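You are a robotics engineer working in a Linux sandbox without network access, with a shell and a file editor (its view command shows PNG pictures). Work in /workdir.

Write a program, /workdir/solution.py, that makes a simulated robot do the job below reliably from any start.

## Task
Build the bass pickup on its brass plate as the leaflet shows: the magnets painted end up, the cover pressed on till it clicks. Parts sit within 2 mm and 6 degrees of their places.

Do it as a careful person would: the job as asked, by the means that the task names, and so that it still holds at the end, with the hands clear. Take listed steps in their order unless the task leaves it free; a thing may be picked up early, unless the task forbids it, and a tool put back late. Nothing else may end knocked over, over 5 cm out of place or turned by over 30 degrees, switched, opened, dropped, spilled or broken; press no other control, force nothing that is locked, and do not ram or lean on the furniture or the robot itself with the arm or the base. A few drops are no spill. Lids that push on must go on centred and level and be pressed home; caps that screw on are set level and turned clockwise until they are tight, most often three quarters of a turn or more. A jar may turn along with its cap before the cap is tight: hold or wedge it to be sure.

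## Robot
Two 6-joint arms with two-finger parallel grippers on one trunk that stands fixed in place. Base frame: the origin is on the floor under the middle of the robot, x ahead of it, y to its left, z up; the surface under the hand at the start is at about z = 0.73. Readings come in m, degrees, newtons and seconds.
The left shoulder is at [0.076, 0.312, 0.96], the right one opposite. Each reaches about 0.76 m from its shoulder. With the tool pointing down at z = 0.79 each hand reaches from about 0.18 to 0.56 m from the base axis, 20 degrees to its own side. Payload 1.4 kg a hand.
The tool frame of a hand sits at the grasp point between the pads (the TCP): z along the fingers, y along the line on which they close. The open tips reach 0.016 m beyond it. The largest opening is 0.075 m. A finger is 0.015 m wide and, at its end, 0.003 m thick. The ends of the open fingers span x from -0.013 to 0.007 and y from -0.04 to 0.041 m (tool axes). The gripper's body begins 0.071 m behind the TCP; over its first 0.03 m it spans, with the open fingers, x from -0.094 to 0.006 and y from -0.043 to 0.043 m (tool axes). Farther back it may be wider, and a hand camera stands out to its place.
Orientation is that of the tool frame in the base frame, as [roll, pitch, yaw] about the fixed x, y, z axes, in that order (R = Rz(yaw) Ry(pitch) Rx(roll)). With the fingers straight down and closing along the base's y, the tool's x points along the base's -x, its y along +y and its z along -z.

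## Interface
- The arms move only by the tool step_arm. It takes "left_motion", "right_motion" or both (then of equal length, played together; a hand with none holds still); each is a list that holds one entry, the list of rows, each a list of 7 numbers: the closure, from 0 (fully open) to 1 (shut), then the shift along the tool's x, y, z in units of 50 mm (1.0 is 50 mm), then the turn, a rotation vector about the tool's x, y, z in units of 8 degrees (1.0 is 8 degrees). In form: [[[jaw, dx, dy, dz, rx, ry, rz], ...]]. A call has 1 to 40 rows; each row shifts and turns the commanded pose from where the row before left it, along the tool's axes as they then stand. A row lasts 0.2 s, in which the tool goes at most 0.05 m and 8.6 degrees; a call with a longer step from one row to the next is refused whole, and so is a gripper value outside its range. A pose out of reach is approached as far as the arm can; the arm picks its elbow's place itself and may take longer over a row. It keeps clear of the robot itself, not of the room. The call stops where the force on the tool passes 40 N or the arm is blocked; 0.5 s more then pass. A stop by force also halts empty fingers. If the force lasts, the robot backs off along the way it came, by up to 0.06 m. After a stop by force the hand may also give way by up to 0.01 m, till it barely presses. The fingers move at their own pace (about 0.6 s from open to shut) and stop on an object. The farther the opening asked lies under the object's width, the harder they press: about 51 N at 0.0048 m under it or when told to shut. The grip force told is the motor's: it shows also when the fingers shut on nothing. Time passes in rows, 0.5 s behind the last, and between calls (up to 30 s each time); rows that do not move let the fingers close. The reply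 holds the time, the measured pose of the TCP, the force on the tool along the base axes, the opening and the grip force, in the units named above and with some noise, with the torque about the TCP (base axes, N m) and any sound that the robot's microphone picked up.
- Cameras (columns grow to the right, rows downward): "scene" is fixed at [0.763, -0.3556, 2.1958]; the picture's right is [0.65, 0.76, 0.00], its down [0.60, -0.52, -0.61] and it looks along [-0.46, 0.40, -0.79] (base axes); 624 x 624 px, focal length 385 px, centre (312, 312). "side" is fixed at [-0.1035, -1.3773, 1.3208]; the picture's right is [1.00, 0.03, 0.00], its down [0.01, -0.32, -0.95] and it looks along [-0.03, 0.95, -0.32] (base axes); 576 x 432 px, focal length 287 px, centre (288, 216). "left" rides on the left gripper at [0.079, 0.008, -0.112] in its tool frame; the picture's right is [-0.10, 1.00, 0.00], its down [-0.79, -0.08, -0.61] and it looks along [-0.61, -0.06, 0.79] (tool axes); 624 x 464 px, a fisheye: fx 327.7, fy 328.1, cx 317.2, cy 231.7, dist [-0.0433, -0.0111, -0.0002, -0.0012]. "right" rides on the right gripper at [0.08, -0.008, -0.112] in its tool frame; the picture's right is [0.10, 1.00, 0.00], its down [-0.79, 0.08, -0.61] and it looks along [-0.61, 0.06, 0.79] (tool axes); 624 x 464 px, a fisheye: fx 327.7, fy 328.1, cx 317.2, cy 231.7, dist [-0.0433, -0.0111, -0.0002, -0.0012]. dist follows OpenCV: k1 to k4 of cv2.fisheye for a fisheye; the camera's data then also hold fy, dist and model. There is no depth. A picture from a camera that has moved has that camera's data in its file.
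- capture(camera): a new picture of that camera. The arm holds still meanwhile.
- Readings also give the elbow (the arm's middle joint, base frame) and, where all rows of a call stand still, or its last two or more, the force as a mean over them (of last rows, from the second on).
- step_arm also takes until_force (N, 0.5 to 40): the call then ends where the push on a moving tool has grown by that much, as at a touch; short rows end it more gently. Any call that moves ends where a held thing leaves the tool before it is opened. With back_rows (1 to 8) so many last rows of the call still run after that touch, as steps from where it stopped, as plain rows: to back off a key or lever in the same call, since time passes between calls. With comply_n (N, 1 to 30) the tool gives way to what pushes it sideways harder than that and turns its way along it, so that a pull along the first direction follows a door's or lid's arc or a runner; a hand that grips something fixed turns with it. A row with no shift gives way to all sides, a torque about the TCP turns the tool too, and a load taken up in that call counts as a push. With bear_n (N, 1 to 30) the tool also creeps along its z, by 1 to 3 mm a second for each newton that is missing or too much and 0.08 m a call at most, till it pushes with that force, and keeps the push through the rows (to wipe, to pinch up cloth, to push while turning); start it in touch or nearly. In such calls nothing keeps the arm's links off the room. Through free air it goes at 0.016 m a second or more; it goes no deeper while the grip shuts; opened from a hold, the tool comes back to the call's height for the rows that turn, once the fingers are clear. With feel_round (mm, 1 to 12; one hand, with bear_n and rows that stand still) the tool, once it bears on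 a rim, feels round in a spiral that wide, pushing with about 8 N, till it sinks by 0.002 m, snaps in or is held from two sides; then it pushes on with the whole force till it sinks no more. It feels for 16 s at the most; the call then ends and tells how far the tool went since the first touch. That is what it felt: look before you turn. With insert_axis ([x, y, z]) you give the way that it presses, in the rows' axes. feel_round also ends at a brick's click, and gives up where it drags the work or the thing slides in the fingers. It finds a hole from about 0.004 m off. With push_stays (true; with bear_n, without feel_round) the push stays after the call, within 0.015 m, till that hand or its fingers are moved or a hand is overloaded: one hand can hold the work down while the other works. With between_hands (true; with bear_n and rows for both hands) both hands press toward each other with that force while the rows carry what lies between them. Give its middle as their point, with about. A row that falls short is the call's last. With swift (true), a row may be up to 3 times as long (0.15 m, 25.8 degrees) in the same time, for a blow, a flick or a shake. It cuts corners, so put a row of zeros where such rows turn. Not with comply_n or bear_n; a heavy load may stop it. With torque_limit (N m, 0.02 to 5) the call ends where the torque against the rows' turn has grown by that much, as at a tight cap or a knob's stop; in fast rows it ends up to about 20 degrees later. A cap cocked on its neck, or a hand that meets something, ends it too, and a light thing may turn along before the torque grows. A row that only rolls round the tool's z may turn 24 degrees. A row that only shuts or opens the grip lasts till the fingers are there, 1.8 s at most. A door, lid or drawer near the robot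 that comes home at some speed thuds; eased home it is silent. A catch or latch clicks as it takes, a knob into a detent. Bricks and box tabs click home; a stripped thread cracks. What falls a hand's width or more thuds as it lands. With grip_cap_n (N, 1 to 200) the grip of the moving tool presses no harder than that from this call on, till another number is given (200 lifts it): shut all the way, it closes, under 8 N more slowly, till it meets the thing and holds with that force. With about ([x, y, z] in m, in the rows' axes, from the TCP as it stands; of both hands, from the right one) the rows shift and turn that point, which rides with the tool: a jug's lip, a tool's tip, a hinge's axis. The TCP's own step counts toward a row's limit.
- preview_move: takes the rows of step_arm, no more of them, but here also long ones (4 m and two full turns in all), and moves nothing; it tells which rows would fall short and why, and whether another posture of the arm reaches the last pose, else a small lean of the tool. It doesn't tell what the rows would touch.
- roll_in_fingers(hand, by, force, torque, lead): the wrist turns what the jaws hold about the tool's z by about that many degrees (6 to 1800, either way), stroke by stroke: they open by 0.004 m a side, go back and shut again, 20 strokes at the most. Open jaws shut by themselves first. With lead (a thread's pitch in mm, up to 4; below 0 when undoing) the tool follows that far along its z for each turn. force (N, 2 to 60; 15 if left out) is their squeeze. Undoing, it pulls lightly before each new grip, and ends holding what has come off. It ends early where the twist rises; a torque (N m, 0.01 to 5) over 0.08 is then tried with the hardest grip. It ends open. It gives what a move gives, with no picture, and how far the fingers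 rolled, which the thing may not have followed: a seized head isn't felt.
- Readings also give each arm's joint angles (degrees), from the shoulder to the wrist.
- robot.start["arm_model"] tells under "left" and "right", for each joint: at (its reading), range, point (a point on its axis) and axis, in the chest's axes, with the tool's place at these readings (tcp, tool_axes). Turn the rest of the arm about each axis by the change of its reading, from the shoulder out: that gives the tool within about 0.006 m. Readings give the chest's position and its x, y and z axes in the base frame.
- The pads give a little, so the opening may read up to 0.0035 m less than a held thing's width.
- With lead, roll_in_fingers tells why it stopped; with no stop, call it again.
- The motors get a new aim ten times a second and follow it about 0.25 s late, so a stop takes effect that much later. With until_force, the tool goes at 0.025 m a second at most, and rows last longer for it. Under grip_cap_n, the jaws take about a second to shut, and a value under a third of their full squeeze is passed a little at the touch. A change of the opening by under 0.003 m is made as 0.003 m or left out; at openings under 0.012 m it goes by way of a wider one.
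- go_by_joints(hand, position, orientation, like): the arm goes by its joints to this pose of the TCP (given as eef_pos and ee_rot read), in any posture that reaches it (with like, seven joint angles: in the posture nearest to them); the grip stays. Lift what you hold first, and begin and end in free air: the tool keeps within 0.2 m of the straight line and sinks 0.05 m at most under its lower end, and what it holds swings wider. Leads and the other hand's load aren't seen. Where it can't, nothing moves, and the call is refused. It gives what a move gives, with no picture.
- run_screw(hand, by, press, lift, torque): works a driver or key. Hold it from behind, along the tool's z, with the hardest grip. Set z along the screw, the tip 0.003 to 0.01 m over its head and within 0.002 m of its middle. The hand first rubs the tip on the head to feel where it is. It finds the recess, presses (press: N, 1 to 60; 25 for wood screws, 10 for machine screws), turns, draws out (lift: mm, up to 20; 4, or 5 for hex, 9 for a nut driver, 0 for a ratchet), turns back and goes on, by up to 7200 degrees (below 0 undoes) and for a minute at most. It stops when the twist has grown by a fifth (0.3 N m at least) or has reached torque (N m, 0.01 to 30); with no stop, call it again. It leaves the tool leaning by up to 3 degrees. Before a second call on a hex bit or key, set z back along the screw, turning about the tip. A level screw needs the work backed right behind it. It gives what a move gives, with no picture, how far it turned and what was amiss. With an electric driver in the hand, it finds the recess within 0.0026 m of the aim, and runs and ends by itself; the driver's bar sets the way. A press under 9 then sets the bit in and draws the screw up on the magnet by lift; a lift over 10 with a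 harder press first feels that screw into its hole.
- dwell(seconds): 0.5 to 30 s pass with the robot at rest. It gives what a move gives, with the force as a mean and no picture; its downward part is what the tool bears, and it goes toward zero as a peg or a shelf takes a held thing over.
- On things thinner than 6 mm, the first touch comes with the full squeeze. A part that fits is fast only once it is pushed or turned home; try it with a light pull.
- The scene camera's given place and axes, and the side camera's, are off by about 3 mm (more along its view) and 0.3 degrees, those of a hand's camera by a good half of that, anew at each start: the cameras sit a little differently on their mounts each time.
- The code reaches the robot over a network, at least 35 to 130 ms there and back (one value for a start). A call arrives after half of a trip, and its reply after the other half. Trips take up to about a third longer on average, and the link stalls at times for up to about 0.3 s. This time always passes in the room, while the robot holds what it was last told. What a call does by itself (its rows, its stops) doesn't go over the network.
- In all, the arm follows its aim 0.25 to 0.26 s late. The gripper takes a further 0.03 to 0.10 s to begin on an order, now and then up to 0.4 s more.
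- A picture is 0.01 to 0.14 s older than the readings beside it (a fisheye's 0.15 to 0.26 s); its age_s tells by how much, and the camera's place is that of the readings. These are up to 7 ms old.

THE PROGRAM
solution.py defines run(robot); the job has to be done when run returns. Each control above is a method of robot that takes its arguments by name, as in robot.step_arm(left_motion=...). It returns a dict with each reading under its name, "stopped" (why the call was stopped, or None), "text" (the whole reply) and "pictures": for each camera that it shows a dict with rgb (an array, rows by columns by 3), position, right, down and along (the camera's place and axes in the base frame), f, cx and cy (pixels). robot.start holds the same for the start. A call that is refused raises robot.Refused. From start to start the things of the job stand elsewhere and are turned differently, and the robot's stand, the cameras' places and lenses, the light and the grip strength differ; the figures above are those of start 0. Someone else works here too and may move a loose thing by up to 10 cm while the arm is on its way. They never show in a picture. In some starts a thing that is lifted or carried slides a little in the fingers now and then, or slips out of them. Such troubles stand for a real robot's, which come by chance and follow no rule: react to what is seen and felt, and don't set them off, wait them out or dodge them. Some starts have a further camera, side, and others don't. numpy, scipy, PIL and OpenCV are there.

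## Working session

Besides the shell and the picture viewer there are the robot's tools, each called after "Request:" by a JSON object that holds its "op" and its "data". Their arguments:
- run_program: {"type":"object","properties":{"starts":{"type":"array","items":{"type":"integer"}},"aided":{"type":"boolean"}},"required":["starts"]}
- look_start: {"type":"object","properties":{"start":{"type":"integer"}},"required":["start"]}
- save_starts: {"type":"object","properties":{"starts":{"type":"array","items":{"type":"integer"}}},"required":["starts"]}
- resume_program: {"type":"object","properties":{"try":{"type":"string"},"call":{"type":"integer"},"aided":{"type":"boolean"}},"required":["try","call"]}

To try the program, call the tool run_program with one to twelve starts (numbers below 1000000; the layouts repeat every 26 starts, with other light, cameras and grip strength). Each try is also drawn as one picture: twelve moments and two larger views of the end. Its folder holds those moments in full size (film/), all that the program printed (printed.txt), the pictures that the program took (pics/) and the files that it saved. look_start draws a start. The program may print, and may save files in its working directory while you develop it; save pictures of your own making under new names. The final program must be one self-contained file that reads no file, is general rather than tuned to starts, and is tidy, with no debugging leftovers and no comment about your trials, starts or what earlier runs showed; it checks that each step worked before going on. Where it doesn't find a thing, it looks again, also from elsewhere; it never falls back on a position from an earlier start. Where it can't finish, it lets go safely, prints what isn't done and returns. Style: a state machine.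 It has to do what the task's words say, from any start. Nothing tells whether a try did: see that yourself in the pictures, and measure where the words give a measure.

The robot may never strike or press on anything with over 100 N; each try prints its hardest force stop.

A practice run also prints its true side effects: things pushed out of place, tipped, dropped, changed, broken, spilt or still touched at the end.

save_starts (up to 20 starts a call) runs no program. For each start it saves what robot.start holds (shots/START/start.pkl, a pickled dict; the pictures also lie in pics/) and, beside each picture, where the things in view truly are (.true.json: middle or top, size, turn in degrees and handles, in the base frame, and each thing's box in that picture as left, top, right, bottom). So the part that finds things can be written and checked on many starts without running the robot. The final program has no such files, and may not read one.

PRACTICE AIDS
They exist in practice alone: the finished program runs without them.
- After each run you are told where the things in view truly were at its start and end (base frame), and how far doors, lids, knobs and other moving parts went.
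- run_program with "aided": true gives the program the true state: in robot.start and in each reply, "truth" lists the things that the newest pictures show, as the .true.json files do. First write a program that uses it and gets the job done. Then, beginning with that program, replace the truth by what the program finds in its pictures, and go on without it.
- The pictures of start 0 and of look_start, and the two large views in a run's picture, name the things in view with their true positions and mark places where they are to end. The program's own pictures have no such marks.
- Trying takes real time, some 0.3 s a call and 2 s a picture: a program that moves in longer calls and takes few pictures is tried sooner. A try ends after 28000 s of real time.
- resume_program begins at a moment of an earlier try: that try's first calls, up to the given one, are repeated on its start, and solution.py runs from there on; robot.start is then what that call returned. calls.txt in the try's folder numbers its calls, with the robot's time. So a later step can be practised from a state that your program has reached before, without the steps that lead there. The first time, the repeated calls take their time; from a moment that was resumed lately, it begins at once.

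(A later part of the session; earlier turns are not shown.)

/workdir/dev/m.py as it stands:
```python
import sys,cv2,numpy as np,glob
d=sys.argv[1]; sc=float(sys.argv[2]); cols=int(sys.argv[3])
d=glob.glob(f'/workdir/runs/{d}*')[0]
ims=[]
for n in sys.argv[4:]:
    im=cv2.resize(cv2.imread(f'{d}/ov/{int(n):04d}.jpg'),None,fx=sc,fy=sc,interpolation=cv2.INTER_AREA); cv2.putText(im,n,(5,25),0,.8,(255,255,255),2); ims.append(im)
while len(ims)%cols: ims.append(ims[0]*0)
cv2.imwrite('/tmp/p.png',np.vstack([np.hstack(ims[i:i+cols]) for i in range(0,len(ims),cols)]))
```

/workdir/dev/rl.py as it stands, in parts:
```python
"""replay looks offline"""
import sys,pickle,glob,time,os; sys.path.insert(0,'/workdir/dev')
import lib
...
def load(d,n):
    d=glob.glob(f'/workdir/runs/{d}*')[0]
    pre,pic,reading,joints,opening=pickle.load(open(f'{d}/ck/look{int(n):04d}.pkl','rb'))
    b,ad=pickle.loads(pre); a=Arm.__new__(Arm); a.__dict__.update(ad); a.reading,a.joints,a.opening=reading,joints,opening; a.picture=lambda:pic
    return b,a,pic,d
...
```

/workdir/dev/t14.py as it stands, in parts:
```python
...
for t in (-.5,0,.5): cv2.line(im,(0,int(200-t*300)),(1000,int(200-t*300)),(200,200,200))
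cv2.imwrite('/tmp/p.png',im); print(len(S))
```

```bash
cd /workdir && awk '/^STATE 3[4-9][0-9]/,/^STATE 47[0-9]/' runs/020_start4/log.txt | grep -v "^  MISS" | cut -c1-190 | sed -n 1,110p
```

```text
STATE 365 t489 carry 
 look 368 l ok corr [-1.74  0.45  0.22  0.05 -0.04  0.07] op 8.1 board:263/270,261/268 held:8/14,9/14 plate:54/62 coil:56/58,93/93 load blue(-31.7 80.1 50.8 y0.9 t0.4) [ 2.46  0.   19.77] 
 look 371 l ok corr [-0.21  0.9   0.17  0.01  0.02 -0.  ] op 8.1 board:254/254,254/254 held:8/14,8/14 plate:52/57 coil:63/63,71/75 load blue(-12.4 31.0 51.7 y0.1 t0.2) [ 2.46  0.   19.77] 
STATE 371 t494 slip_in 
 look 374 l ok corr [-1.   -0.68  0.45 -0.02 -0.03 -0.12] op 8.1 board:248/248,248/248 held:8/14,7/14 plate:52/57 coil:59/62,72/74 load blue(-12.3 27.0 39.1 y0.2 t13.2) [ 2.46  0.   19.77] 
 look 378 l ok corr [-1.31 -0.75  0.96 -0.13 -0.   -0.06] op 8.1 board:243/243,243/243 held:7/14,7/14 plate:48/50 coil:59/61,71/73 load blue(-16.8 24.1 28.8 y-0.6 t1.4) [ 2.46  0.   19.77] 
  OFF blue [7.25 8.71] [-5.06 -5.2   8.71] t1.4
 look 382 l ok corr [ 0.68  0.4  -0.71  0.15 -0.06  0.1 ] op 8.1 board:248/248,248/248 held:6/14,7/14 plate:52/59 coil:60/61,73/75 load blue(-10.4 28.8 38.1 y0.3 t13.1) [ 2.46  0.   19.77] 
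 look 386 l ok corr [-1.48 -0.6   0.99 -0.2  -0.    0.02] op 8.1 board:243/243,243/243 held:7/14,7/14 plate:49/51 coil:60/63,69/72 load blue(-16.6 24.6 28.8 y-0.5 t1.6) [ 2.46  0.   19.77] 
  OFF blue [6.78 8.73] [-5.04 -4.52  8.73] t1.6
 look 390 l ok corr [ 1.19  0.8  -0.93  0.11 -0.03 -0.  ] op 8.1 board:246/247,246/247 held:8/14,8/14 plate:53/58 coil:66/69,71/73 load blue(-10.9 28.1 36.8 y0.4 t13.0) [ 2.46  0.   19.77] 
 look 394 l ok corr [-1.39 -0.25  0.94 -0.1  -0.01  0.03] op 8.1 board:243/243,243/243 held:6/14,6/14 plate:45/48 coil:63/66,72/75 load blue(-16.2 24.3 28.8 y-0.5 t1.5) [ 2.46  0.   19.77] 
  OFF blue [6.21 8.68] [-4.58 -4.2   8.68] t1.5
 look 398 l ok corr [ 0.97 -0.19 -0.77  0.11 -0.07  0.06] op 8.1 board:244/245,245/246 held:9/14,9/14 plate:51/57 coil:64/69,72/75 load blue(-11.8 27.5 34.2 y0.3 t13.2) [ 2.46  0.   19.77] 
 look 402 l ok corr [-1.01 -0.01  0.77 -0.17 -0.01  0.01] op 8.1 board:243/244,243/244 held:7/14,7/14 plate:45/47 coil:56/58,70/73 load blue(-16.3 24.3 28.7 y-0.7 t1.6) [ 2.46  0.   19.77] 
  OFF blue [6.29 8.62] [-4.65 -4.24  8.62] t1.6
 look 406 l ok corr [ 1.29  1.11 -0.78  0.11 -0.03  0.05] op 8.1 board:244/244,246/246 held:7/14,8/14 plate:53/58 coil:65/71,73/75 load blue(-11.1 27.9 36.7 y0.3 t13.3) [ 2.46  0.   19.77] 
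 look 410 l ok corr [-1.28 -0.34  0.49 -0.03 -0.04 -0.03] op 8.1 board:244/244,244/244 held:5/14,6/14 plate:45/47 coil:57/65,68/72 load blue(-16.4 24.1 28.7 y-0.6 t1.3) [ 2.46  0.   19.77] 
  OFF blue [6.79 8.63] [-5.14 -4.45  8.63] t1.3
STATE 411 t566 recover !! 1 the blue part doesn't go into its seat
STATE 412 t568 choose 
  parts plate(-0.0 0.4 2.6 y-0.1 t0.0) cover(-52.0 -134.8 16.1 y2.9 t0.3) coil(10.9 0.4 16.6 y-0.1 t0.0)* coil(-11.3 0.1 16.6 y-0.2 t0.0)* leaflet 179.6 magnets 8
STATE 412 t568 place_anew 
 look 414 l ok corr [ 0.39  0.27  0.31  0.02 -0.18  0.12] op 8.1 board:253/254,253/253 held:7/14,7/14 plate:48/51 coil:58/58,68/75 load blue(-16.3 29.2 51.1 y-0.2 t0.8) [ 2.46  0.   19.77] 
STATE 414 t568 carry 
 look 416 l ok corr [ 0.05  0.1   0.01 -0.04  0.01  0.  ] op 8.1 board:253/254,253/254 held:7/14,7/14 plate:48/51 coil:57/57,68/75 load blue(-16.3 29.3 51.1 y-0.2 t0.8) [ 2.46  0.   19.77] 
 look 419 l ok corr [-0.05  0.93  0.01  0.03  0.03  0.05] op 8.1 board:253/254,253/254 held:10/14,10/14 plate:48/55 coil:49/49,62/68 load blue(-12.2 28.6 53.3 y-0.2 t0.2) [ 2.46  0.   19.77]
STATE 419 t572 slip_in 
 look 422 l ok corr [ 0.28 -0.37 -0.39  0.04 -0.   -0.01] op 8.1 board:247/247,247/247 held:11/14,10/14 plate:54/62 coil:53/54,71/72 load blue(-9.3 27.5 36.4 y0.5 t13.2) [ 2.46  0.   19.77] 
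 look 426 l ok corr [-0.69  0.39  0.71 -0.12  0.04  0.03] op 8.1 board:245/245,244/245 held:6/14,6/14 plate:49/54 coil:51/51,68/73 load blue(-12.1 25.8 26.3 y-0.3 t1.0) [ 2.46  0.   19.77] 
  OFF blue [3.03 6.25] [-0.98 -2.87  6.25] t1.0
STATE 426 t585 release 
 look 430 l ok corr [ 0.57  0.53 -0.72  0.09 -0.04  0.13] op 15.9 board:250/250,250/250 plate:53/55 coil:61/62,75/75  
STATE 430 t588 recover !! 2 the blue part doesn't show at its place
STATE 430 t588 choose 
  parts plate(0.0 0.3 2.6 y-0.1 t0.0) cover(-52.0 -134.8 16.1 y2.9 t0.3) coil(11.0 0.6 16.6 y-0.0 t0.0)* coil(-11.3 0.3 16.6 y-0.4 t0.0)* leaflet 179.6 magnets 7
STATE 430 t588 survey 
 look 434 l ok corr [-1.91 -0.67  1.19  0.02 -0.02 -0.1 ] op 74.8 board:332/346,332/346 plate:66/74 coil:50/59,82/98  
 look 438 l ok corr [ 0.78  1.58  0.19 -0.06 -0.04  0.22] op 74.8 board:299/304,299/304 plate:63/86 coil:54/56,80/98  
 look 442 l ok corr [-0.29  1.23 -0.59 -0.11 -0.07  0.17] op 74.8 board:301/306,300/305  
 look 446 l ok corr [-3.39  2.09  0.92  0.03  0.11  0.17] op 74.8 board:99/218,..83..,205/220  
 look 450 l ok corr [-6.15  3.8  -1.45  0.29  0.51  0.17] op 74.8 board:20/201,225/232,219/221 coil:55/55,64/73  
STATE 450 t611 choose 
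  parts plate(-0.1 0.4 2.6 y-0.1 t0.0) cover(-52.0 -134.8 16.1 y2.9 t0.3) coil(10.9 0.5 16.6 y-0.1 t0.0)* coil(-11.4 0.1 16.6 y-0.3 t0.0)* leaflet 179.6 magnets 8
STATE 450 t611 inspect 
 look 454 l ok corr [-1.1   0.37 -0.16  0.16  0.16  0.02] op 74.8 board:284/294,282/292 plate:54/54 coil:49/49,42/48  
  OFF blue [0. 0.] [0. 0. 0.] t0.0
  OFF red [ 0.09 -0.34] [ 0.07  0.06 -0.34] t0.0
  OFF red [0. 0.] [0. 0. 0.] t0.0
  OFF red [ 0.08 -0.66] [-0.05 -0.06 -0.66] t0.0
  OFF blue [0. 0.] [0. 0. 0.] t0.0
  OFF blue [0. 0.] [0. 0. 0.] t0.0
  OFF red [ 0.01 -0.39] [ 0.01  0.01 -0.39] t0.0
  OFF blue [0. 0.] [0. 0. 0.] t0.0
STATE 454 t615 choose 
  parts plate(-0.1 0.4 2.6 y-0.1 t0.0) cover(-52.0 -134.8 16.1 y2.9 t0.3) coil(10.8 0.3 16.6 y-0.0 t0.0)* coil(-11.3 0.2 16.6 y-0.3 t0.0)* leaflet 179.6 magnets 8
STATE 454 t615 approach left cover(-52.0 -134.8 16.1 y2.9 t0.3) pitch 28 open 63 spin 0 way [0.5 0.5 0. ] 
 look 458 l ok corr [ 0.14  1.67 -1.7   0.29 -0.01  0.29] op 62.9 board:97/97,90/90 cover:186/204  
 look 461 l ok corr [-0.81 -0.73 -0.18  0.11  0.06 -0.12] op 62.9 board:91/91,92/92 cover:198/204  
STATE 461 t626 surround 
 look 464 l ok corr [ 0.11  0.29  0.16 -0.02  0.03  0.07] op 62.9 board:88/88,88/88 cover:201/204  
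STATE 464 t630 grasp 
 look 467 l ok corr [-0.14  0.02 -0.18  0.    0.06 -0.01] op 48.7 board:89/89,89/89 cover:176/181  
  DEPTH 8.0 of 8.5
STATE 468 t634 carry 
 look 471 l ok corr [ 0.17  0.13 -0.39 -0.03 -0.1   0.05] op 48.7 board:74/74,74/74 cover:139/181,140/181 load cover(-54.1 -133.0 51.0 y3.0 t0.5) [-1.65  0.   12.35] 
 look 474 l ok corr [-1.25  2.06  1.76  0.01  0.11  0.2 ] op 48.7 board:220/230,221/231 cover:137/181,137/181 plate:34/34 load cover(-0.3 3.8 46.5 y0.3 t0.7) [-1.61  0.01 12.27] 
STATE 474 t639 slip_in 
```

```bash
cd /workdir && python3 - <<'E'
import sys; sys.path.insert(0,'dev')
from rl import *
ims=[]
for n in (253,258,364,368,378,426,430,434,454):
    try: b,a,pic,d=load('020_start4',n)
    except Exception as e: print(n,e); continue
    im=pic['rgb'][::-1,::-1,::-1][130:430,150:470]; im=cv2.resize(im,None,fx=1.8,fy=1.8,interpolation=cv2.INTER_CUBIC); cv2.putText(im,str(n),(5,25),0,.8,(255,255,255),2); ims.append(im)
while len(ims)<9: ims.append(ims[0]*0)
cv2.imwrite('/tmp/p.png',np.vstack([np.hstack(ims[i:i+3]) for i in (0,3,6)]))
E
awk '/^STATE 35[0-9]/,/^STATE 365/' runs/020_start4/log.txt | cut -c1-190
```

```text
253 [Errno 2] No such file or directory: '/workdir/runs/020_start42/ck/look0253.pkl'
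258 [Errno 2] No such file or directory: '/workdir/runs/020_start42/ck/look0258.pkl'
426 [Errno 2] No such file or directory: '/workdir/runs/020_start42/ck/look0426.pkl'
430 [Errno 2] No such file or directory: '/workdir/runs/020_start42/ck/look0430.pkl'
434 [Errno 2] No such file or directory: '/workdir/runs/020_start42/ck/look0434.pkl'
454 [Errno 2] No such file or directory: '/workdir/runs/020_start42/ck/look0454.pkl'
```

View /tmp/p.png

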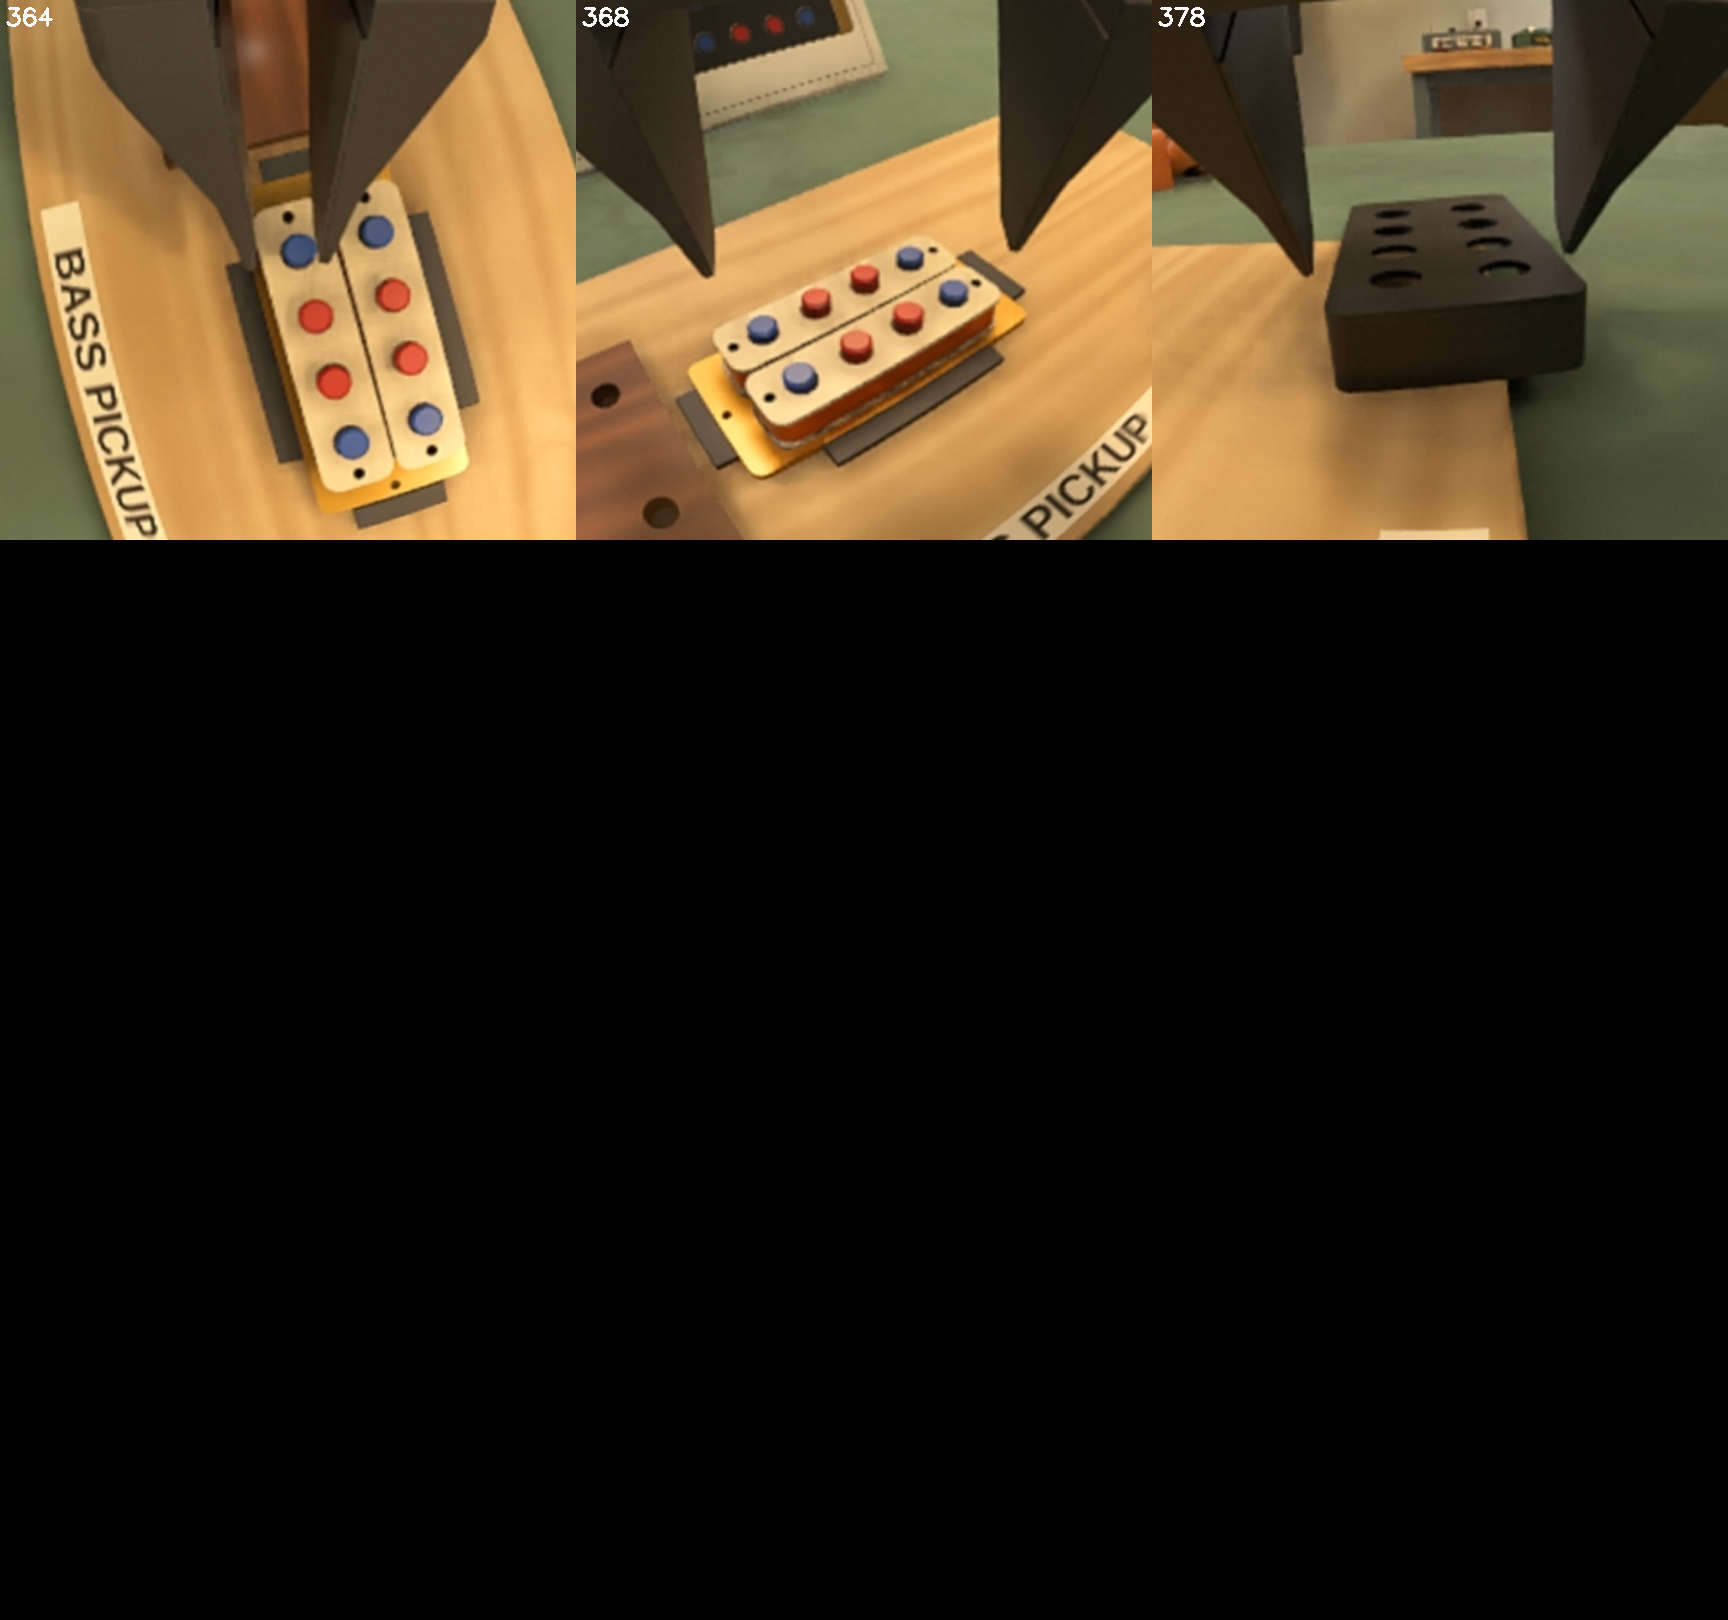

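```bash
cd /workdir && sed -i "s#glob.glob(f'/workdir/runs/{d}\*')\[0\]#sorted(glob.glob(f'/workdir/runs/{d}*'))[0]#g" dev/rl.py && cat > dev/v.py <<'E'
"""v.py RUN cols x0,y0,x1,y1|all scale n... -> /tmp/p.png (raw pictures, turned upright)"""
import sys; sys.path.insert(0,'/workdir/dev')
from rl import *
run,cols,box,sc=sys.argv[1],int(sys.argv[2]),sys.argv[3],float(sys.argv[4])
x0,y0,x1,y1=(0,0,624,464) if box=='all' else map(int,box.split(','))
ims=[]
for n in sys.argv[5:]:
    b,a,pic,d=load(run,n)
    im=cv2.resize(pic['rgb'][::-1,::-1,::-1][y0:y1,x0:x1],None,fx=sc,fy=sc,interpolation=cv2.INTER_CUBIC); cv2.putText(im,str(n),(5,22),0,.7,(255,255,255),2); ims.append(im)
while len(ims)%cols: ims.append(ims[0]*0)
cv2.imwrite('/tmp/p.png',np.vstack([np.hstack(ims[i:i+cols]) for i in range(0,len(ims),cols)]))
E
grep -n "^STATE\|DEPTH" runs/020_start4/log.txt | awk -F'STATE ' '{print $2}' | awk '$1>=254 && $1<=372' | cut -c1-90 | grep -v "choose\|surround\|grasp\|carry\|release\|slip_in"; grep -E "^ look 3(5[0-9]|6[0-9])" runs/020_start4/log.txt | cut -c1-200; python3 dev/v.py 020_start4 4 170,140,450,400 1.4 253 258 358 364 368 378 430 454
```

```text
254 t342 recover !! 1 stopped in row 20 (left hand): the held thing left the tool; the com
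254 t342 survey 
258 t349 approach left blue(24.0 115.0 17.5 y-0.0 t0.0) pitch -24 open 24 spin -160 way [-
289 t394 approach left blue(24.0 147.0 17.5 y-0.0 t0.0) pitch -24 open 24 spin -20 way [ 0
320 t438 approach left blue(-24.0 83.0 17.5 y-0.0 t0.0) pitch -24 open 24 spin 0 way [-0.1
 look 354 l ok corr [ 0.24  0.21  0.17  0.   -0.02 -0.01] op 17.7 board:217/222,219/223 plate:44/46 coil:54/56,69/69  
 look 359 l ok corr [ 0.03 -0.01 -0.25  0.02  0.05 -0.08] op 17.7 board:218/223,217/223 plate:46/46 coil:52/53,69/69  
 look 364 l ok corr [-0.08  1.19 -0.31 -0.09  0.09  0.09] op 8.1 board:230/234,231/234 plate:42/46 coil:56/58,71/71  
 look 368 l ok corr [-1.74  0.45  0.22  0.05 -0.04  0.07] op 8.1 board:263/270,261/268 held:8/14,9/14 plate:54/62 coil:56/58,93/93 load blue(-31.7 80.1 50.8 y0.9 t0.4) [ 2.46  0.   19.77] Traceback (most recent call last):
  File "/workdir/dev/v.py", line 8, in <module>
    b,a,pic,d=load(run,n)
              ~~~~^^^^^^^
  File "/workdir/dev/rl.py", line 10, in load
    pre,pic,reading,joints,opening=pickle.load(open(f'{d}/ck/look{int(n):04d}.pkl','rb'))
                                               ~~~~^^^^^^^^^^^^^^^^^^^^^^^^^^^^^^^^^^^^^
FileNotFoundError: [Errno 2] No such file or directory: '/workdir/runs/020_start4/ck/look0358.pkl'
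```

View /tmp/p.png

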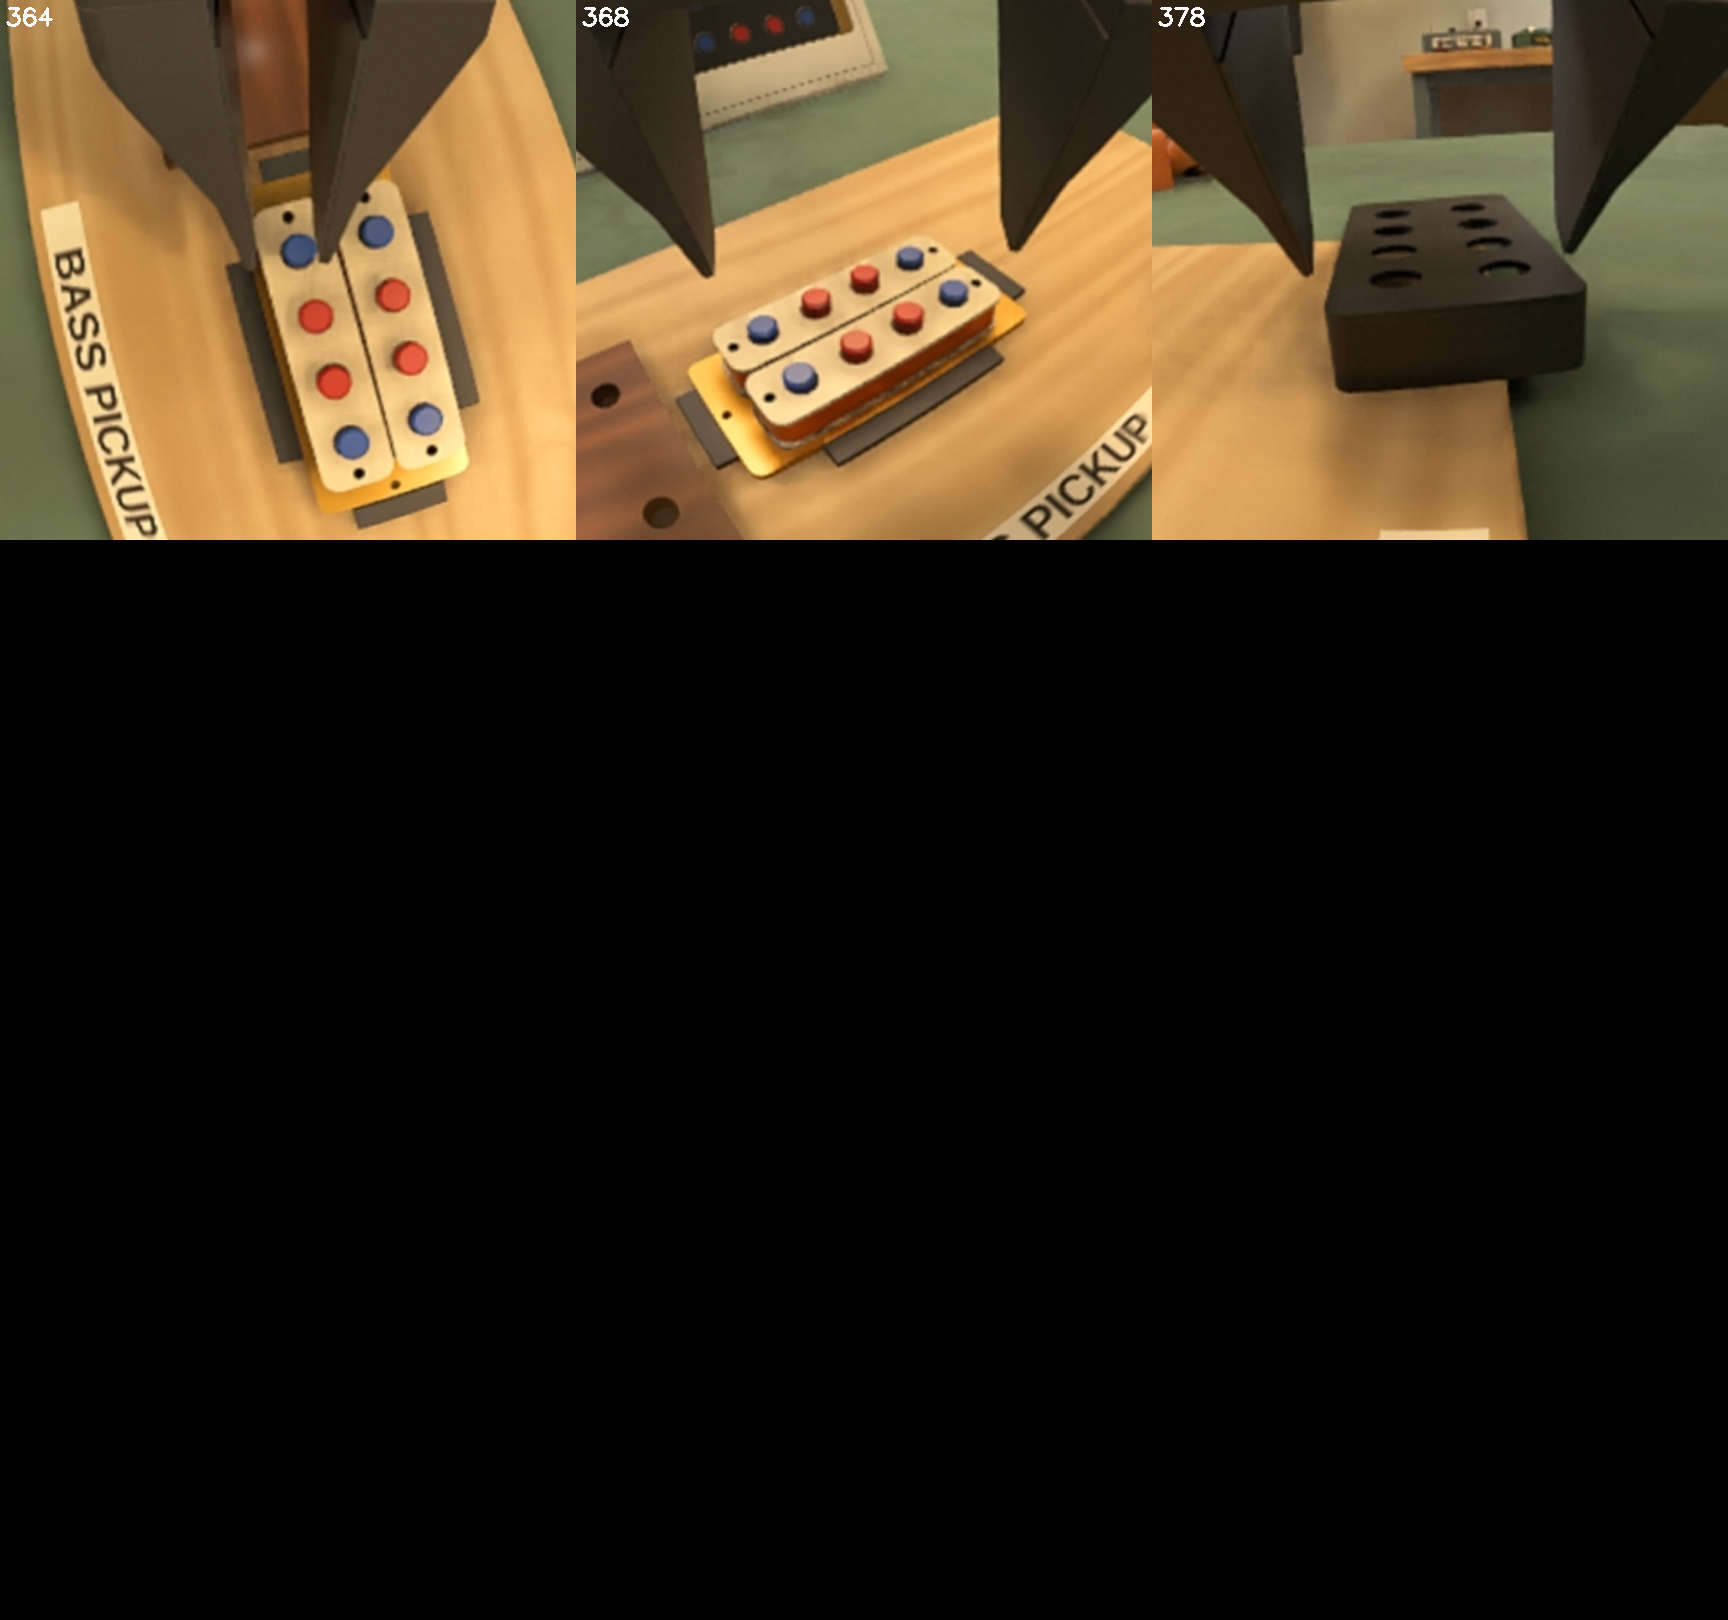

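```bash
cd /workdir && rm -f /tmp/p.png; awk '/^STATE 320/,/^STATE 365/' runs/020_start4/log.txt | grep -v MISS | cut -c1-150; python3 dev/v.py 020_start4 4 170,140,450,400 1.3 253 258 354 364 368 378 430 454 && echo made
```

```text
STATE 320 t438 choose 
  parts plate(0.3 0.3 2.6 y0.2 t0.0) cover(-52.0 -134.8 16.1 y2.9 t0.3) coil(11.2 0.1 16.6 y0.3 t0.0)* coil(-11.0 0.7 16.6 y0.4 t0.0)* leaflet 179.6 m
STATE 320 t438 approach left blue(-24.0 83.0 17.5 y-0.0 t0.0) pitch -24 open 24 spin 0 way [-0.17 -0.99  0.  ] 
 look 324 l ok corr [-0.09 -0.76  0.32 -0.1   0.12 -0.17] op 23.2 board:241/253,241/253 plate:55/62 coil:60/60,96/96  
 look 327 l ok corr [ 0.04 -0.38  0.01  0.05 -0.   -0.04] op 23.2 board:233/237,232/237 plate:47/50 coil:52/52,79/79  
STATE 327 t452 surround 
 look 330 l ok corr [-0.06  0.27  0.08  0.06 -0.04  0.1 ] op 23.2 board:223/225,222/225 plate:43/47 coil:48/48,73/73  
 look 333 l ok corr [ 0.35 -0.15  0.36 -0.1  -0.07 -0.05] op 23.2 board:227/232,227/232 plate:46/49 coil:47/47,74/75  
 look 336 l ok corr [-0.21 -0.25 -0.16  0.02  0.01 -0.  ] op 23.2 board:223/226,222/226 plate:43/47 coil:57/59,73/73  
STATE 336 t465 grasp 
 look 339 l ok corr [-1.26  3.23 -0.14 -0.1  -0.55  0.64] op 0.0 board:115/239,207/211,236/240 plate:43/47 coil:39/41,73/73  
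  TRUTH moved black pickup cover [448. -85. 747.] [450. -86. 747.]
  TRUTH moved pickup kit board [500.  50. 738.] [503.  48. 738.]
  DEPTH 4.3 of 8.5
 look 344 l ok corr [-0.46 -0.17 -0.05 -0.05 -0.05  0.08] op 17.7 board:220/225,220/225 plate:45/46 coil:54/56,69/69  
  DEPTH 10.0 of 8.5
 look 349 l ok corr [-0.17 -0.46 -0.23  0.08 -0.03 -0.09] op 17.7 board:220/224,219/224 plate:44/45 coil:57/58,69/69  
  DEPTH 10.6 of 8.5
 look 354 l ok corr [ 0.24  0.21  0.17  0.   -0.02 -0.01] op 17.7 board:217/222,219/223 plate:44/46 coil:54/56,69/69  
  DEPTH 10.2 of 8.5
 look 359 l ok corr [ 0.03 -0.01 -0.25  0.02  0.05 -0.08] op 17.7 board:218/223,217/223 plate:46/46 coil:52/53,69/69  
  DEPTH 10.1 of 8.5
 look 364 l ok corr [-0.08  1.19 -0.31 -0.09  0.09  0.09] op 8.1 board:230/234,231/234 plate:42/46 coil:56/58,71/71  
  DEPTH 6.2 of 8.5
STATE 365 t489 carry 
made
```

```bash
cd /workdir && python3 dev/v.py 020_start4 5 170,140,450,400 1.15 253 258 327 330 336 339 364 368 430 454 && echo made
```

```text
made
```

View /tmp/p.png

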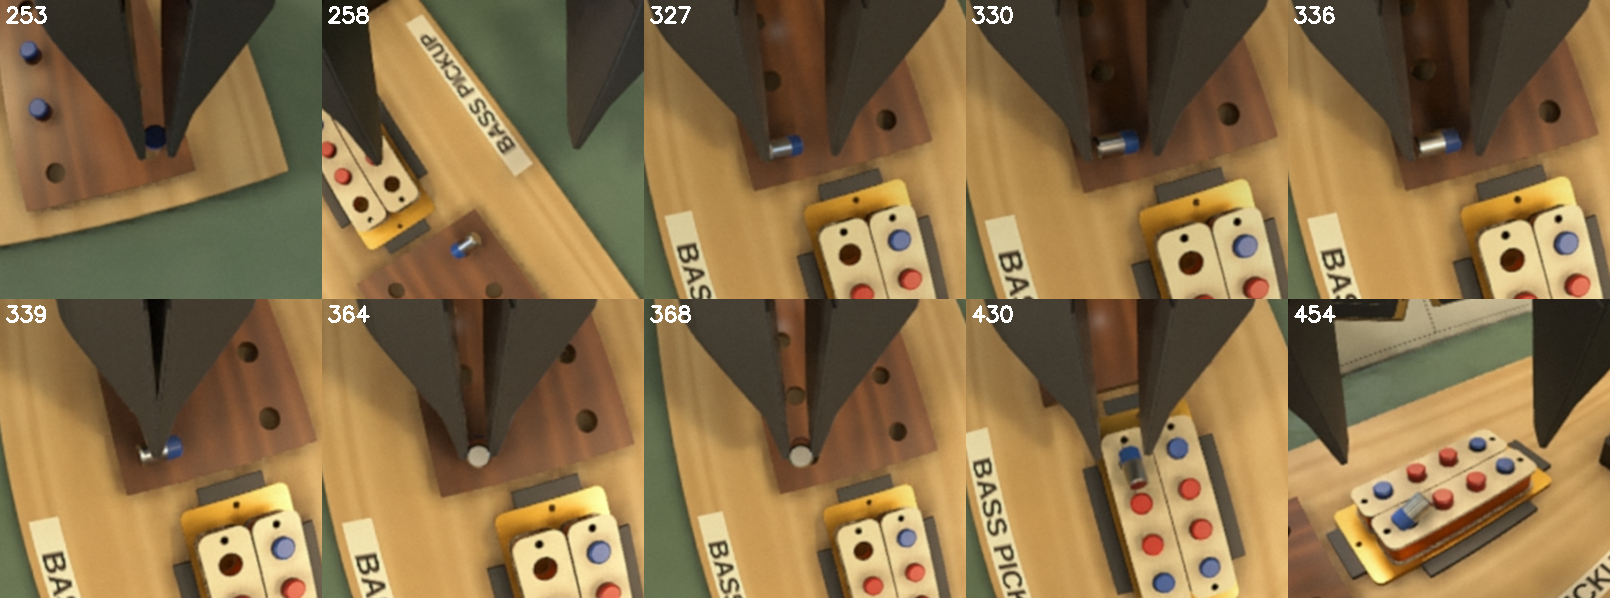

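```bash
cd /workdir
awk '/^STATE 52 /,/^STATE 100 /' runs/020_start43/log.txt | cut -c1-170 | head -42; rm -f /tmp/p.png; python3 dev/m.py 020_start43 0.42 3 56 60 65 68 71 77
```

```text
STATE 52 t79 choose 
  parts plate(0.1 0.2 2.6 y0.1 t0.0) cover(11.9 -234.8 12.6 y68.3 t8.6) coil(11.5 0.4 16.6 y-0.2 t0.0)* coil(106.6 57.1 11.6 y38.3 t11.7) leaflet 183.9 magnets 8
STATE 52 t79 approach left coil(106.6 57.1 11.6 y38.3 t11.7) pitch 54 open 35 spin 0 way None STAGE
 look 58 l ok corr [-0.13  6.69 -1.55  0.25 -0.01  0.16] op 35.0 board:190/265,..83..,244/278 plate:57/64 coil:142/152,136/152  
 look 61 l ok corr [-0.93  1.12 -0.37  0.02 -0.06 -0.2 ] op 35.0 board:249/279,246/279 plate:52/60 coil:136/152,134/152  
  MISS [-0.98 -0.47  1.4  -0.15 -0.02 -0.1 ] lead [-0.99  1.08 -4.06]
STATE 61 t105 choose 
  parts plate(0.0 0.6 2.6 y0.1 t0.0) cover(11.9 -234.8 12.6 y68.3 t8.6) coil(11.4 0.7 16.6 y-0.3 t0.0)* coil(104.8 63.2 12.3 y38.2 t12.2) leaflet 183.9 magnets 8
STATE 61 t105 approach left coil(104.8 63.2 12.3 y38.2 t12.2) pitch 54 open 35 spin 0 way None STAGE
 look 67 l ok corr [ 0.39 -1.59  0.06  0.19  0.14  0.09] op 35.0 board:185/212,188/213 plate:77/88 coil:143/152,..15..,34/152  
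 look 70 l ok corr [-0.13 -1.09  0.42  0.02 -0.12 -0.  ] op 35.0 board:165/201,..83..,168/203 plate:72/84 coil:145/152,136/152  
  MISS [ 0.62 -3.24  5.32  0.26 -0.63 -0.27] lead [ 0.64  0.33 -2.87]
STATE 70 t129 surround 
 look 73 l ok corr [ 1.16  1.42  0.76 -0.15 -0.25  0.02] op 35.0 board:163/196,161/195 plate:57/66 coil:133/152,..15..,31/152  ['GONE coil(105.5 59.2 12.1 y38.1 t12.1)']
  MISS [ 0.74 -0.41  0.11 -0.48 -0.21  0.13] lead [-0.07  1.02 -2.95]
STATE 73 t134 recover !! 1.5 the coil part isn't between the fingers
STATE 75 t136 choose 
  parts plate(0.4 1.2 2.6 y0.3 t0.0) cover(11.9 -234.8 12.6 y68.3 t8.6) coil(11.6 1.7 16.6 y-0.2 t0.0)* leaflet 183.9 magnets 8
STATE 75 t136 survey 
 look 81 r ok corr [ 1.12 -1.3   0.32  0.15 -0.01 -0.16] op 74.9 board:254/263,255/263 coil:146/152  
STATE 81 t149 choose 
  parts plate(0.4 1.2 2.6 y0.3 t0.0) cover(11.9 -234.8 12.6 y68.3 t8.6) coil(11.5 0.4 16.6 y-0.3 t0.0)* coil(107.4 57.6 10.0 y37.4 t10.0) leaflet 183.9 magnets 8
STATE 81 t149 approach left coil(107.4 57.6 10.0 y37.4 t10.0) pitch 54 open 35 spin 0 way None STAGE
 look 86 l ok corr [0.64 0.46 0.08 0.13 0.06 0.13] op 35.0 board:177/207,176/206 plate:73/88 coil:132/152,144/152  
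 look 89 l ok corr [-0.77 -1.56 -0.48  0.01  0.1  -0.08] op 35.0 board:169/205,169/205 plate:69/82 coil:131/152,136/152  
  MISS [ 1.37 -2.55  3.17 -0.1  -0.4  -0.16] lead [-1.41  1.4  -5.48]
STATE 89 t180 surround 
 look 92 l ok corr [ 0.21  0.56 -0.15 -0.08 -0.15  0.03] op 35.0 board:158/193,158/193 plate:51/65 coil:129/152,..15..,26/152  ['GONE coil(105.7 59.3 12.0 y38.4 t12.3)']
  MISS [-0.41  0.16 -0.2  -0.08 -0.16  0.08] lead [-0.79  1.86 -5.41]
STATE 92 t184 recover !! 2.5 the coil part isn't between the fingers
STATE 94 t186 choose 
  parts plate(0.3 1.2 2.6 y0.4 t0.0) cover(11.9 -234.8 12.6 y68.3 t8.6) coil(11.6 1.8 16.6 y-0.0 t0.0)* leaflet 183.9 magnets 8
STATE 94 t186 survey 
 look 100 r ok corr [ 0.22 -0.11  0.35 -0.11 -0.07  0.02] op 74.9 board:253/263,255/263 coil:141/152  
STATE 100 t199 choose [ WARN:0@0.007] global loadsave.cpp:275 findDecoder imread_('/workdir/runs/020_start43/ov/0056.jpg'): can't open/read file: check file path/integrity
Traceback (most recent call last):
  File "/workdir/dev/m.py", line 6, in <module>
    im=cv2.resize(cv2.imread(f'{d}/ov/{int(n):04d}.jpg'),None,fx=sc,fy=sc,interpolation=cv2.INTER_AREA); cv2.putText(im,n,(5,25),0,.8,(255,255,255),2); ims.append(im)
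cv2.error: OpenCV(4.12.0) /io/opencv/modules/imgproc/src/resize.cpp:4208: error: (-215:Assertion failed) !ssize.empty() in function 'resize'
```

```bash
cd /workdir && python3 dev/m.py 020_start43 0.6 2 70 73 && echo made; awk '/^STATE 73 /,/^STATE 190 /' runs/020_start40/log.txt | grep -v "parts\|MISS" | cut -c1-170 | head -64
```

```text
made
STATE 73 t118 choose 
STATE 73 t118 approach right coil(114.8 -205.8 7.8 y-62.0 t8.4) pitch 54 open 35 spin 0 way None STAGE
 look 79 r ok corr [ 1.1   9.16  1.03  0.24  1.05 -0.  ] op 35.1 board:104/147,..83..,148/158 coil:60/152,..14..,32/152  
 look 82 r ok corr [-1.88 -2.9   0.42 -0.08  0.54  0.06] op 35.1 board:129/150,..83..,124/146 cover:14/95 coil:105/152,..14..,26/152  ['GONE coil(110.2 -205.3 11.5 y-63.2
STATE 82 t140 choose 
STATE 82 t140 survey 
 look 88 r ok corr [ 3.26  3.59 -1.42  0.   -0.47  0.32] op 75.0 board:45/60,..83..,59/63  
STATE 88 t151 choose 
STATE 88 t151 approach right coil(111.6 -205.1 8.6 y-62.6 t7.9) pitch 54 open 35 spin 0 way None STAGE
 look 92 r ok corr [ 0.08 -1.74  1.03  0.09  0.22 -0.19] op 35.1 board:137/149,..83..,143/154 coil:123/152,..14..,23/152  
 look 95 r ok corr [-1.05  1.07 -0.33 -0.09 -0.05  0.03] op 35.1 board:126/146,..83..,124/138 cover:69/98,..14..,13/111 coil:134/152  
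STATE 95 t169 choose 
STATE 95 t169 approach right coil(106.5 -210.3 12.7 y-63.4 t9.9) pitch 54 open 35 spin 0 way None STAGE
 look 101 r ok corr [ 1.58  3.7  -0.89  0.14 -0.2   0.31] op 35.1 board:143/159,145/159 coil:141/152  
 look 104 r ok corr [-0.08  0.85  0.74 -0.04 -0.18 -0.07] op 35.1 board:125/138,127/141 cover:62/77 coil:135/152  
STATE 104 t185 surround 
 look 107 r ok corr [-0.17  0.07 -0.19 -0.06  0.01 -0.18] op 35.1 board:111/127,111/123 cover:97/122,..14..,20/125 coil:93/149,..14..,32/150  ['GONE coil(108.5 -206.0 12.
STATE 107 t189 recover !! 2.0 the coil part isn't between the fingers
STATE 109 t192 choose 
STATE 109 t192 survey 
 look 113 r ok corr [ 0.02 -2.67 -0.42  0.01 -0.09  0.14] op 75.0 board:60/64,57/61  
 look 117 r ok corr [ 5.27  1.1   0.43  0.62 -0.37 -0.  ] op 75.0 board:74/143,..83..,132/139  
STATE 117 t209 choose 
STATE 117 t209 approach right coil(111.1 -204.2 8.8 y-63.1 t7.8) pitch 48 open 35 spin 0 way None STAGE
 look 121 r ok corr [ 0.16  2.65 -0.91 -0.    0.01  0.18] op 35.1 board:152/164,152/164 coil:145/152  
 look 124 r ok corr [-0.   -1.3   0.2  -0.1  -0.01 -0.18] op 35.1 board:132/144,133/147 cover:69/84 coil:136/152  
STATE 124 t227 surround 
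 look 127 r ok corr [-0.73  0.46 -0.84 -0.01 -0.02  0.01] op 35.1 board:130/148,130/147 cover:80/98 coil:133/152  
 look 130 r ok corr [ 0.45  0.74 -0.2   0.06 -0.09  0.14] op 35.1 board:138/152,138/152 cover:59/75 coil:134/152  
 look 133 r ok corr [ 0.01  0.99  0.05 -0.   -0.06 -0.12] op 35.1 board:130/145,130/145 cover:81/100,..14..,13/101 coil:134/152  
 look 136 r ok corr [-0.46 -0.46  0.07  0.04 -0.03 -0.01] op 35.1 board:138/158,140/158 cover:67/81 coil:138/152  
 look 139 r ok corr [ 0.35  0.54 -0.36 -0.05  0.04 -0.1 ] op 35.1 board:125/139,129/147 cover:82/100,..14..,11/103 coil:134/152  
STATE 139 t250 grasp 
 look 142 r ok corr [-0.23  0.05 -0.22 -0.02 -0.03 -0.03] op 21.0 board:123/141,121/138 cover:92/107 coil:95/112,..14..,23/116  
  DEPTH 10.7 of 8.5
STATE 143 t255 carry 
 look 146 r ok corr [-0.98 -2.    0.35  0.01  0.19  0.08] op 21.0 board:176/190,176/190 coil:90/111,90/111 load coil(104.2 -207.3 58.5 y-62.8 t11.0) [-3.13 -0.15 11.01] 
 look 149 r ok corr [-1.51 -1.98 -1.59 -0.29 -0.24 -0.02] op 21.0 board:246/272,..83..,240/273 coil:90/111,90/111 cover:79/97,..14..,11/116 load coil(0.5 -135.8 41.9 y-0.
STATE 149 t262 set_down 
 look 152 r ok corr [-1.62  1.51 -0.2   0.03 -0.12  0.24] op 21.0 board:233/275,229/277 coil:94/110 cover:95/126,..14..,15/133 load coil(-4.1 -125.2 20.5 y0.3 t0.7) [-3.1
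STATE 153 t270 release 
 look 157 r ok corr [ 0.65  0.14  0.06 -0.03  0.08 -0.07] op 26.9 board:223/279,218/279 cover:96/119,..14..,53/118 coil:122/133  
STATE 157 t274 choose 
STATE 157 t274 approach left coil(1.0 -128.5 14.1 y-0.2 t0.3) pitch 28 open 35 spin 0 way None 
 look 163 l ok corr [ 2.5   1.35 -1.76  0.28  0.06 -0.13] op 35.3 board:60/112,..5..,116/116 coil:148/152  
 look 166 l ok corr [-0.78 -1.11 -0.44  0.06 -0.03 -0.01] op 35.3 board:114/115,113/113 coil:139/152  
STATE 166 t294 surround 
 look 169 l ok corr [ 0.15  0.24 -0.06 -0.04  0.04  0.03] op 35.3 board:114/114,114/114 coil:133/152  
STATE 169 t298 grasp 
 look 172 l ok corr [ 0.02 -0.02  0.12  0.03 -0.03  0.01] op 21.6 board:118/118,118/120 coil:121/129  
  DEPTH 6.3 of 3.5
 look 177 l ok corr [0.54 0.51 0.01 0.   0.03 0.06] op 4.4 board:123/123,123/124 coil:18/83,..14..,18/85  
  DEPTH 3.0 of 3.5
 look 182 l ok corr [-0.21 -0.09  0.01  0.02 -0.06 -0.05] op 4.6 board:125/126,125/127 coil:21/88,..14..,15/85  
  DEPTH 3.8 of 3.5
STATE 183 t314 recover !! 3.0 the grip on the coil part is amiss
STATE 185 t316 choose 
STATE 185 t316 approach left coil(0.3 -126.9 14.7 y-0.7 t4.1) pitch 28 open 35 spin 0 way None 
 look 189 l ok corr [-0.85 -1.29  0.17  0.04 -0.05 -0.02] op 34.7 board:110/110,108/108 coil:29/152,..14..,27/152  ['GONE coil(0.3 -126.9 14.7 y-0.7 t4.1)']
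STATE 189 t321 choose 
STATE 189 t321 approach right coil(13.1 -129.4 14.1 y-0.3 t0.2) pitch -24 open 35 spin 0 way None 
 look 194 r ok corr [-0.62 -1.45  0.19  0.01  0.15 -0.23] op 34.9 board:138/138,136/136 coil:152/152  
 look 197 r ok corr [-1.1   2.36 -0.68  0.06  0.1   0.31] op 34.9 board:122/122,123/123 plate:34/37 coil:140/152  
STATE 197 t339 surround 
```

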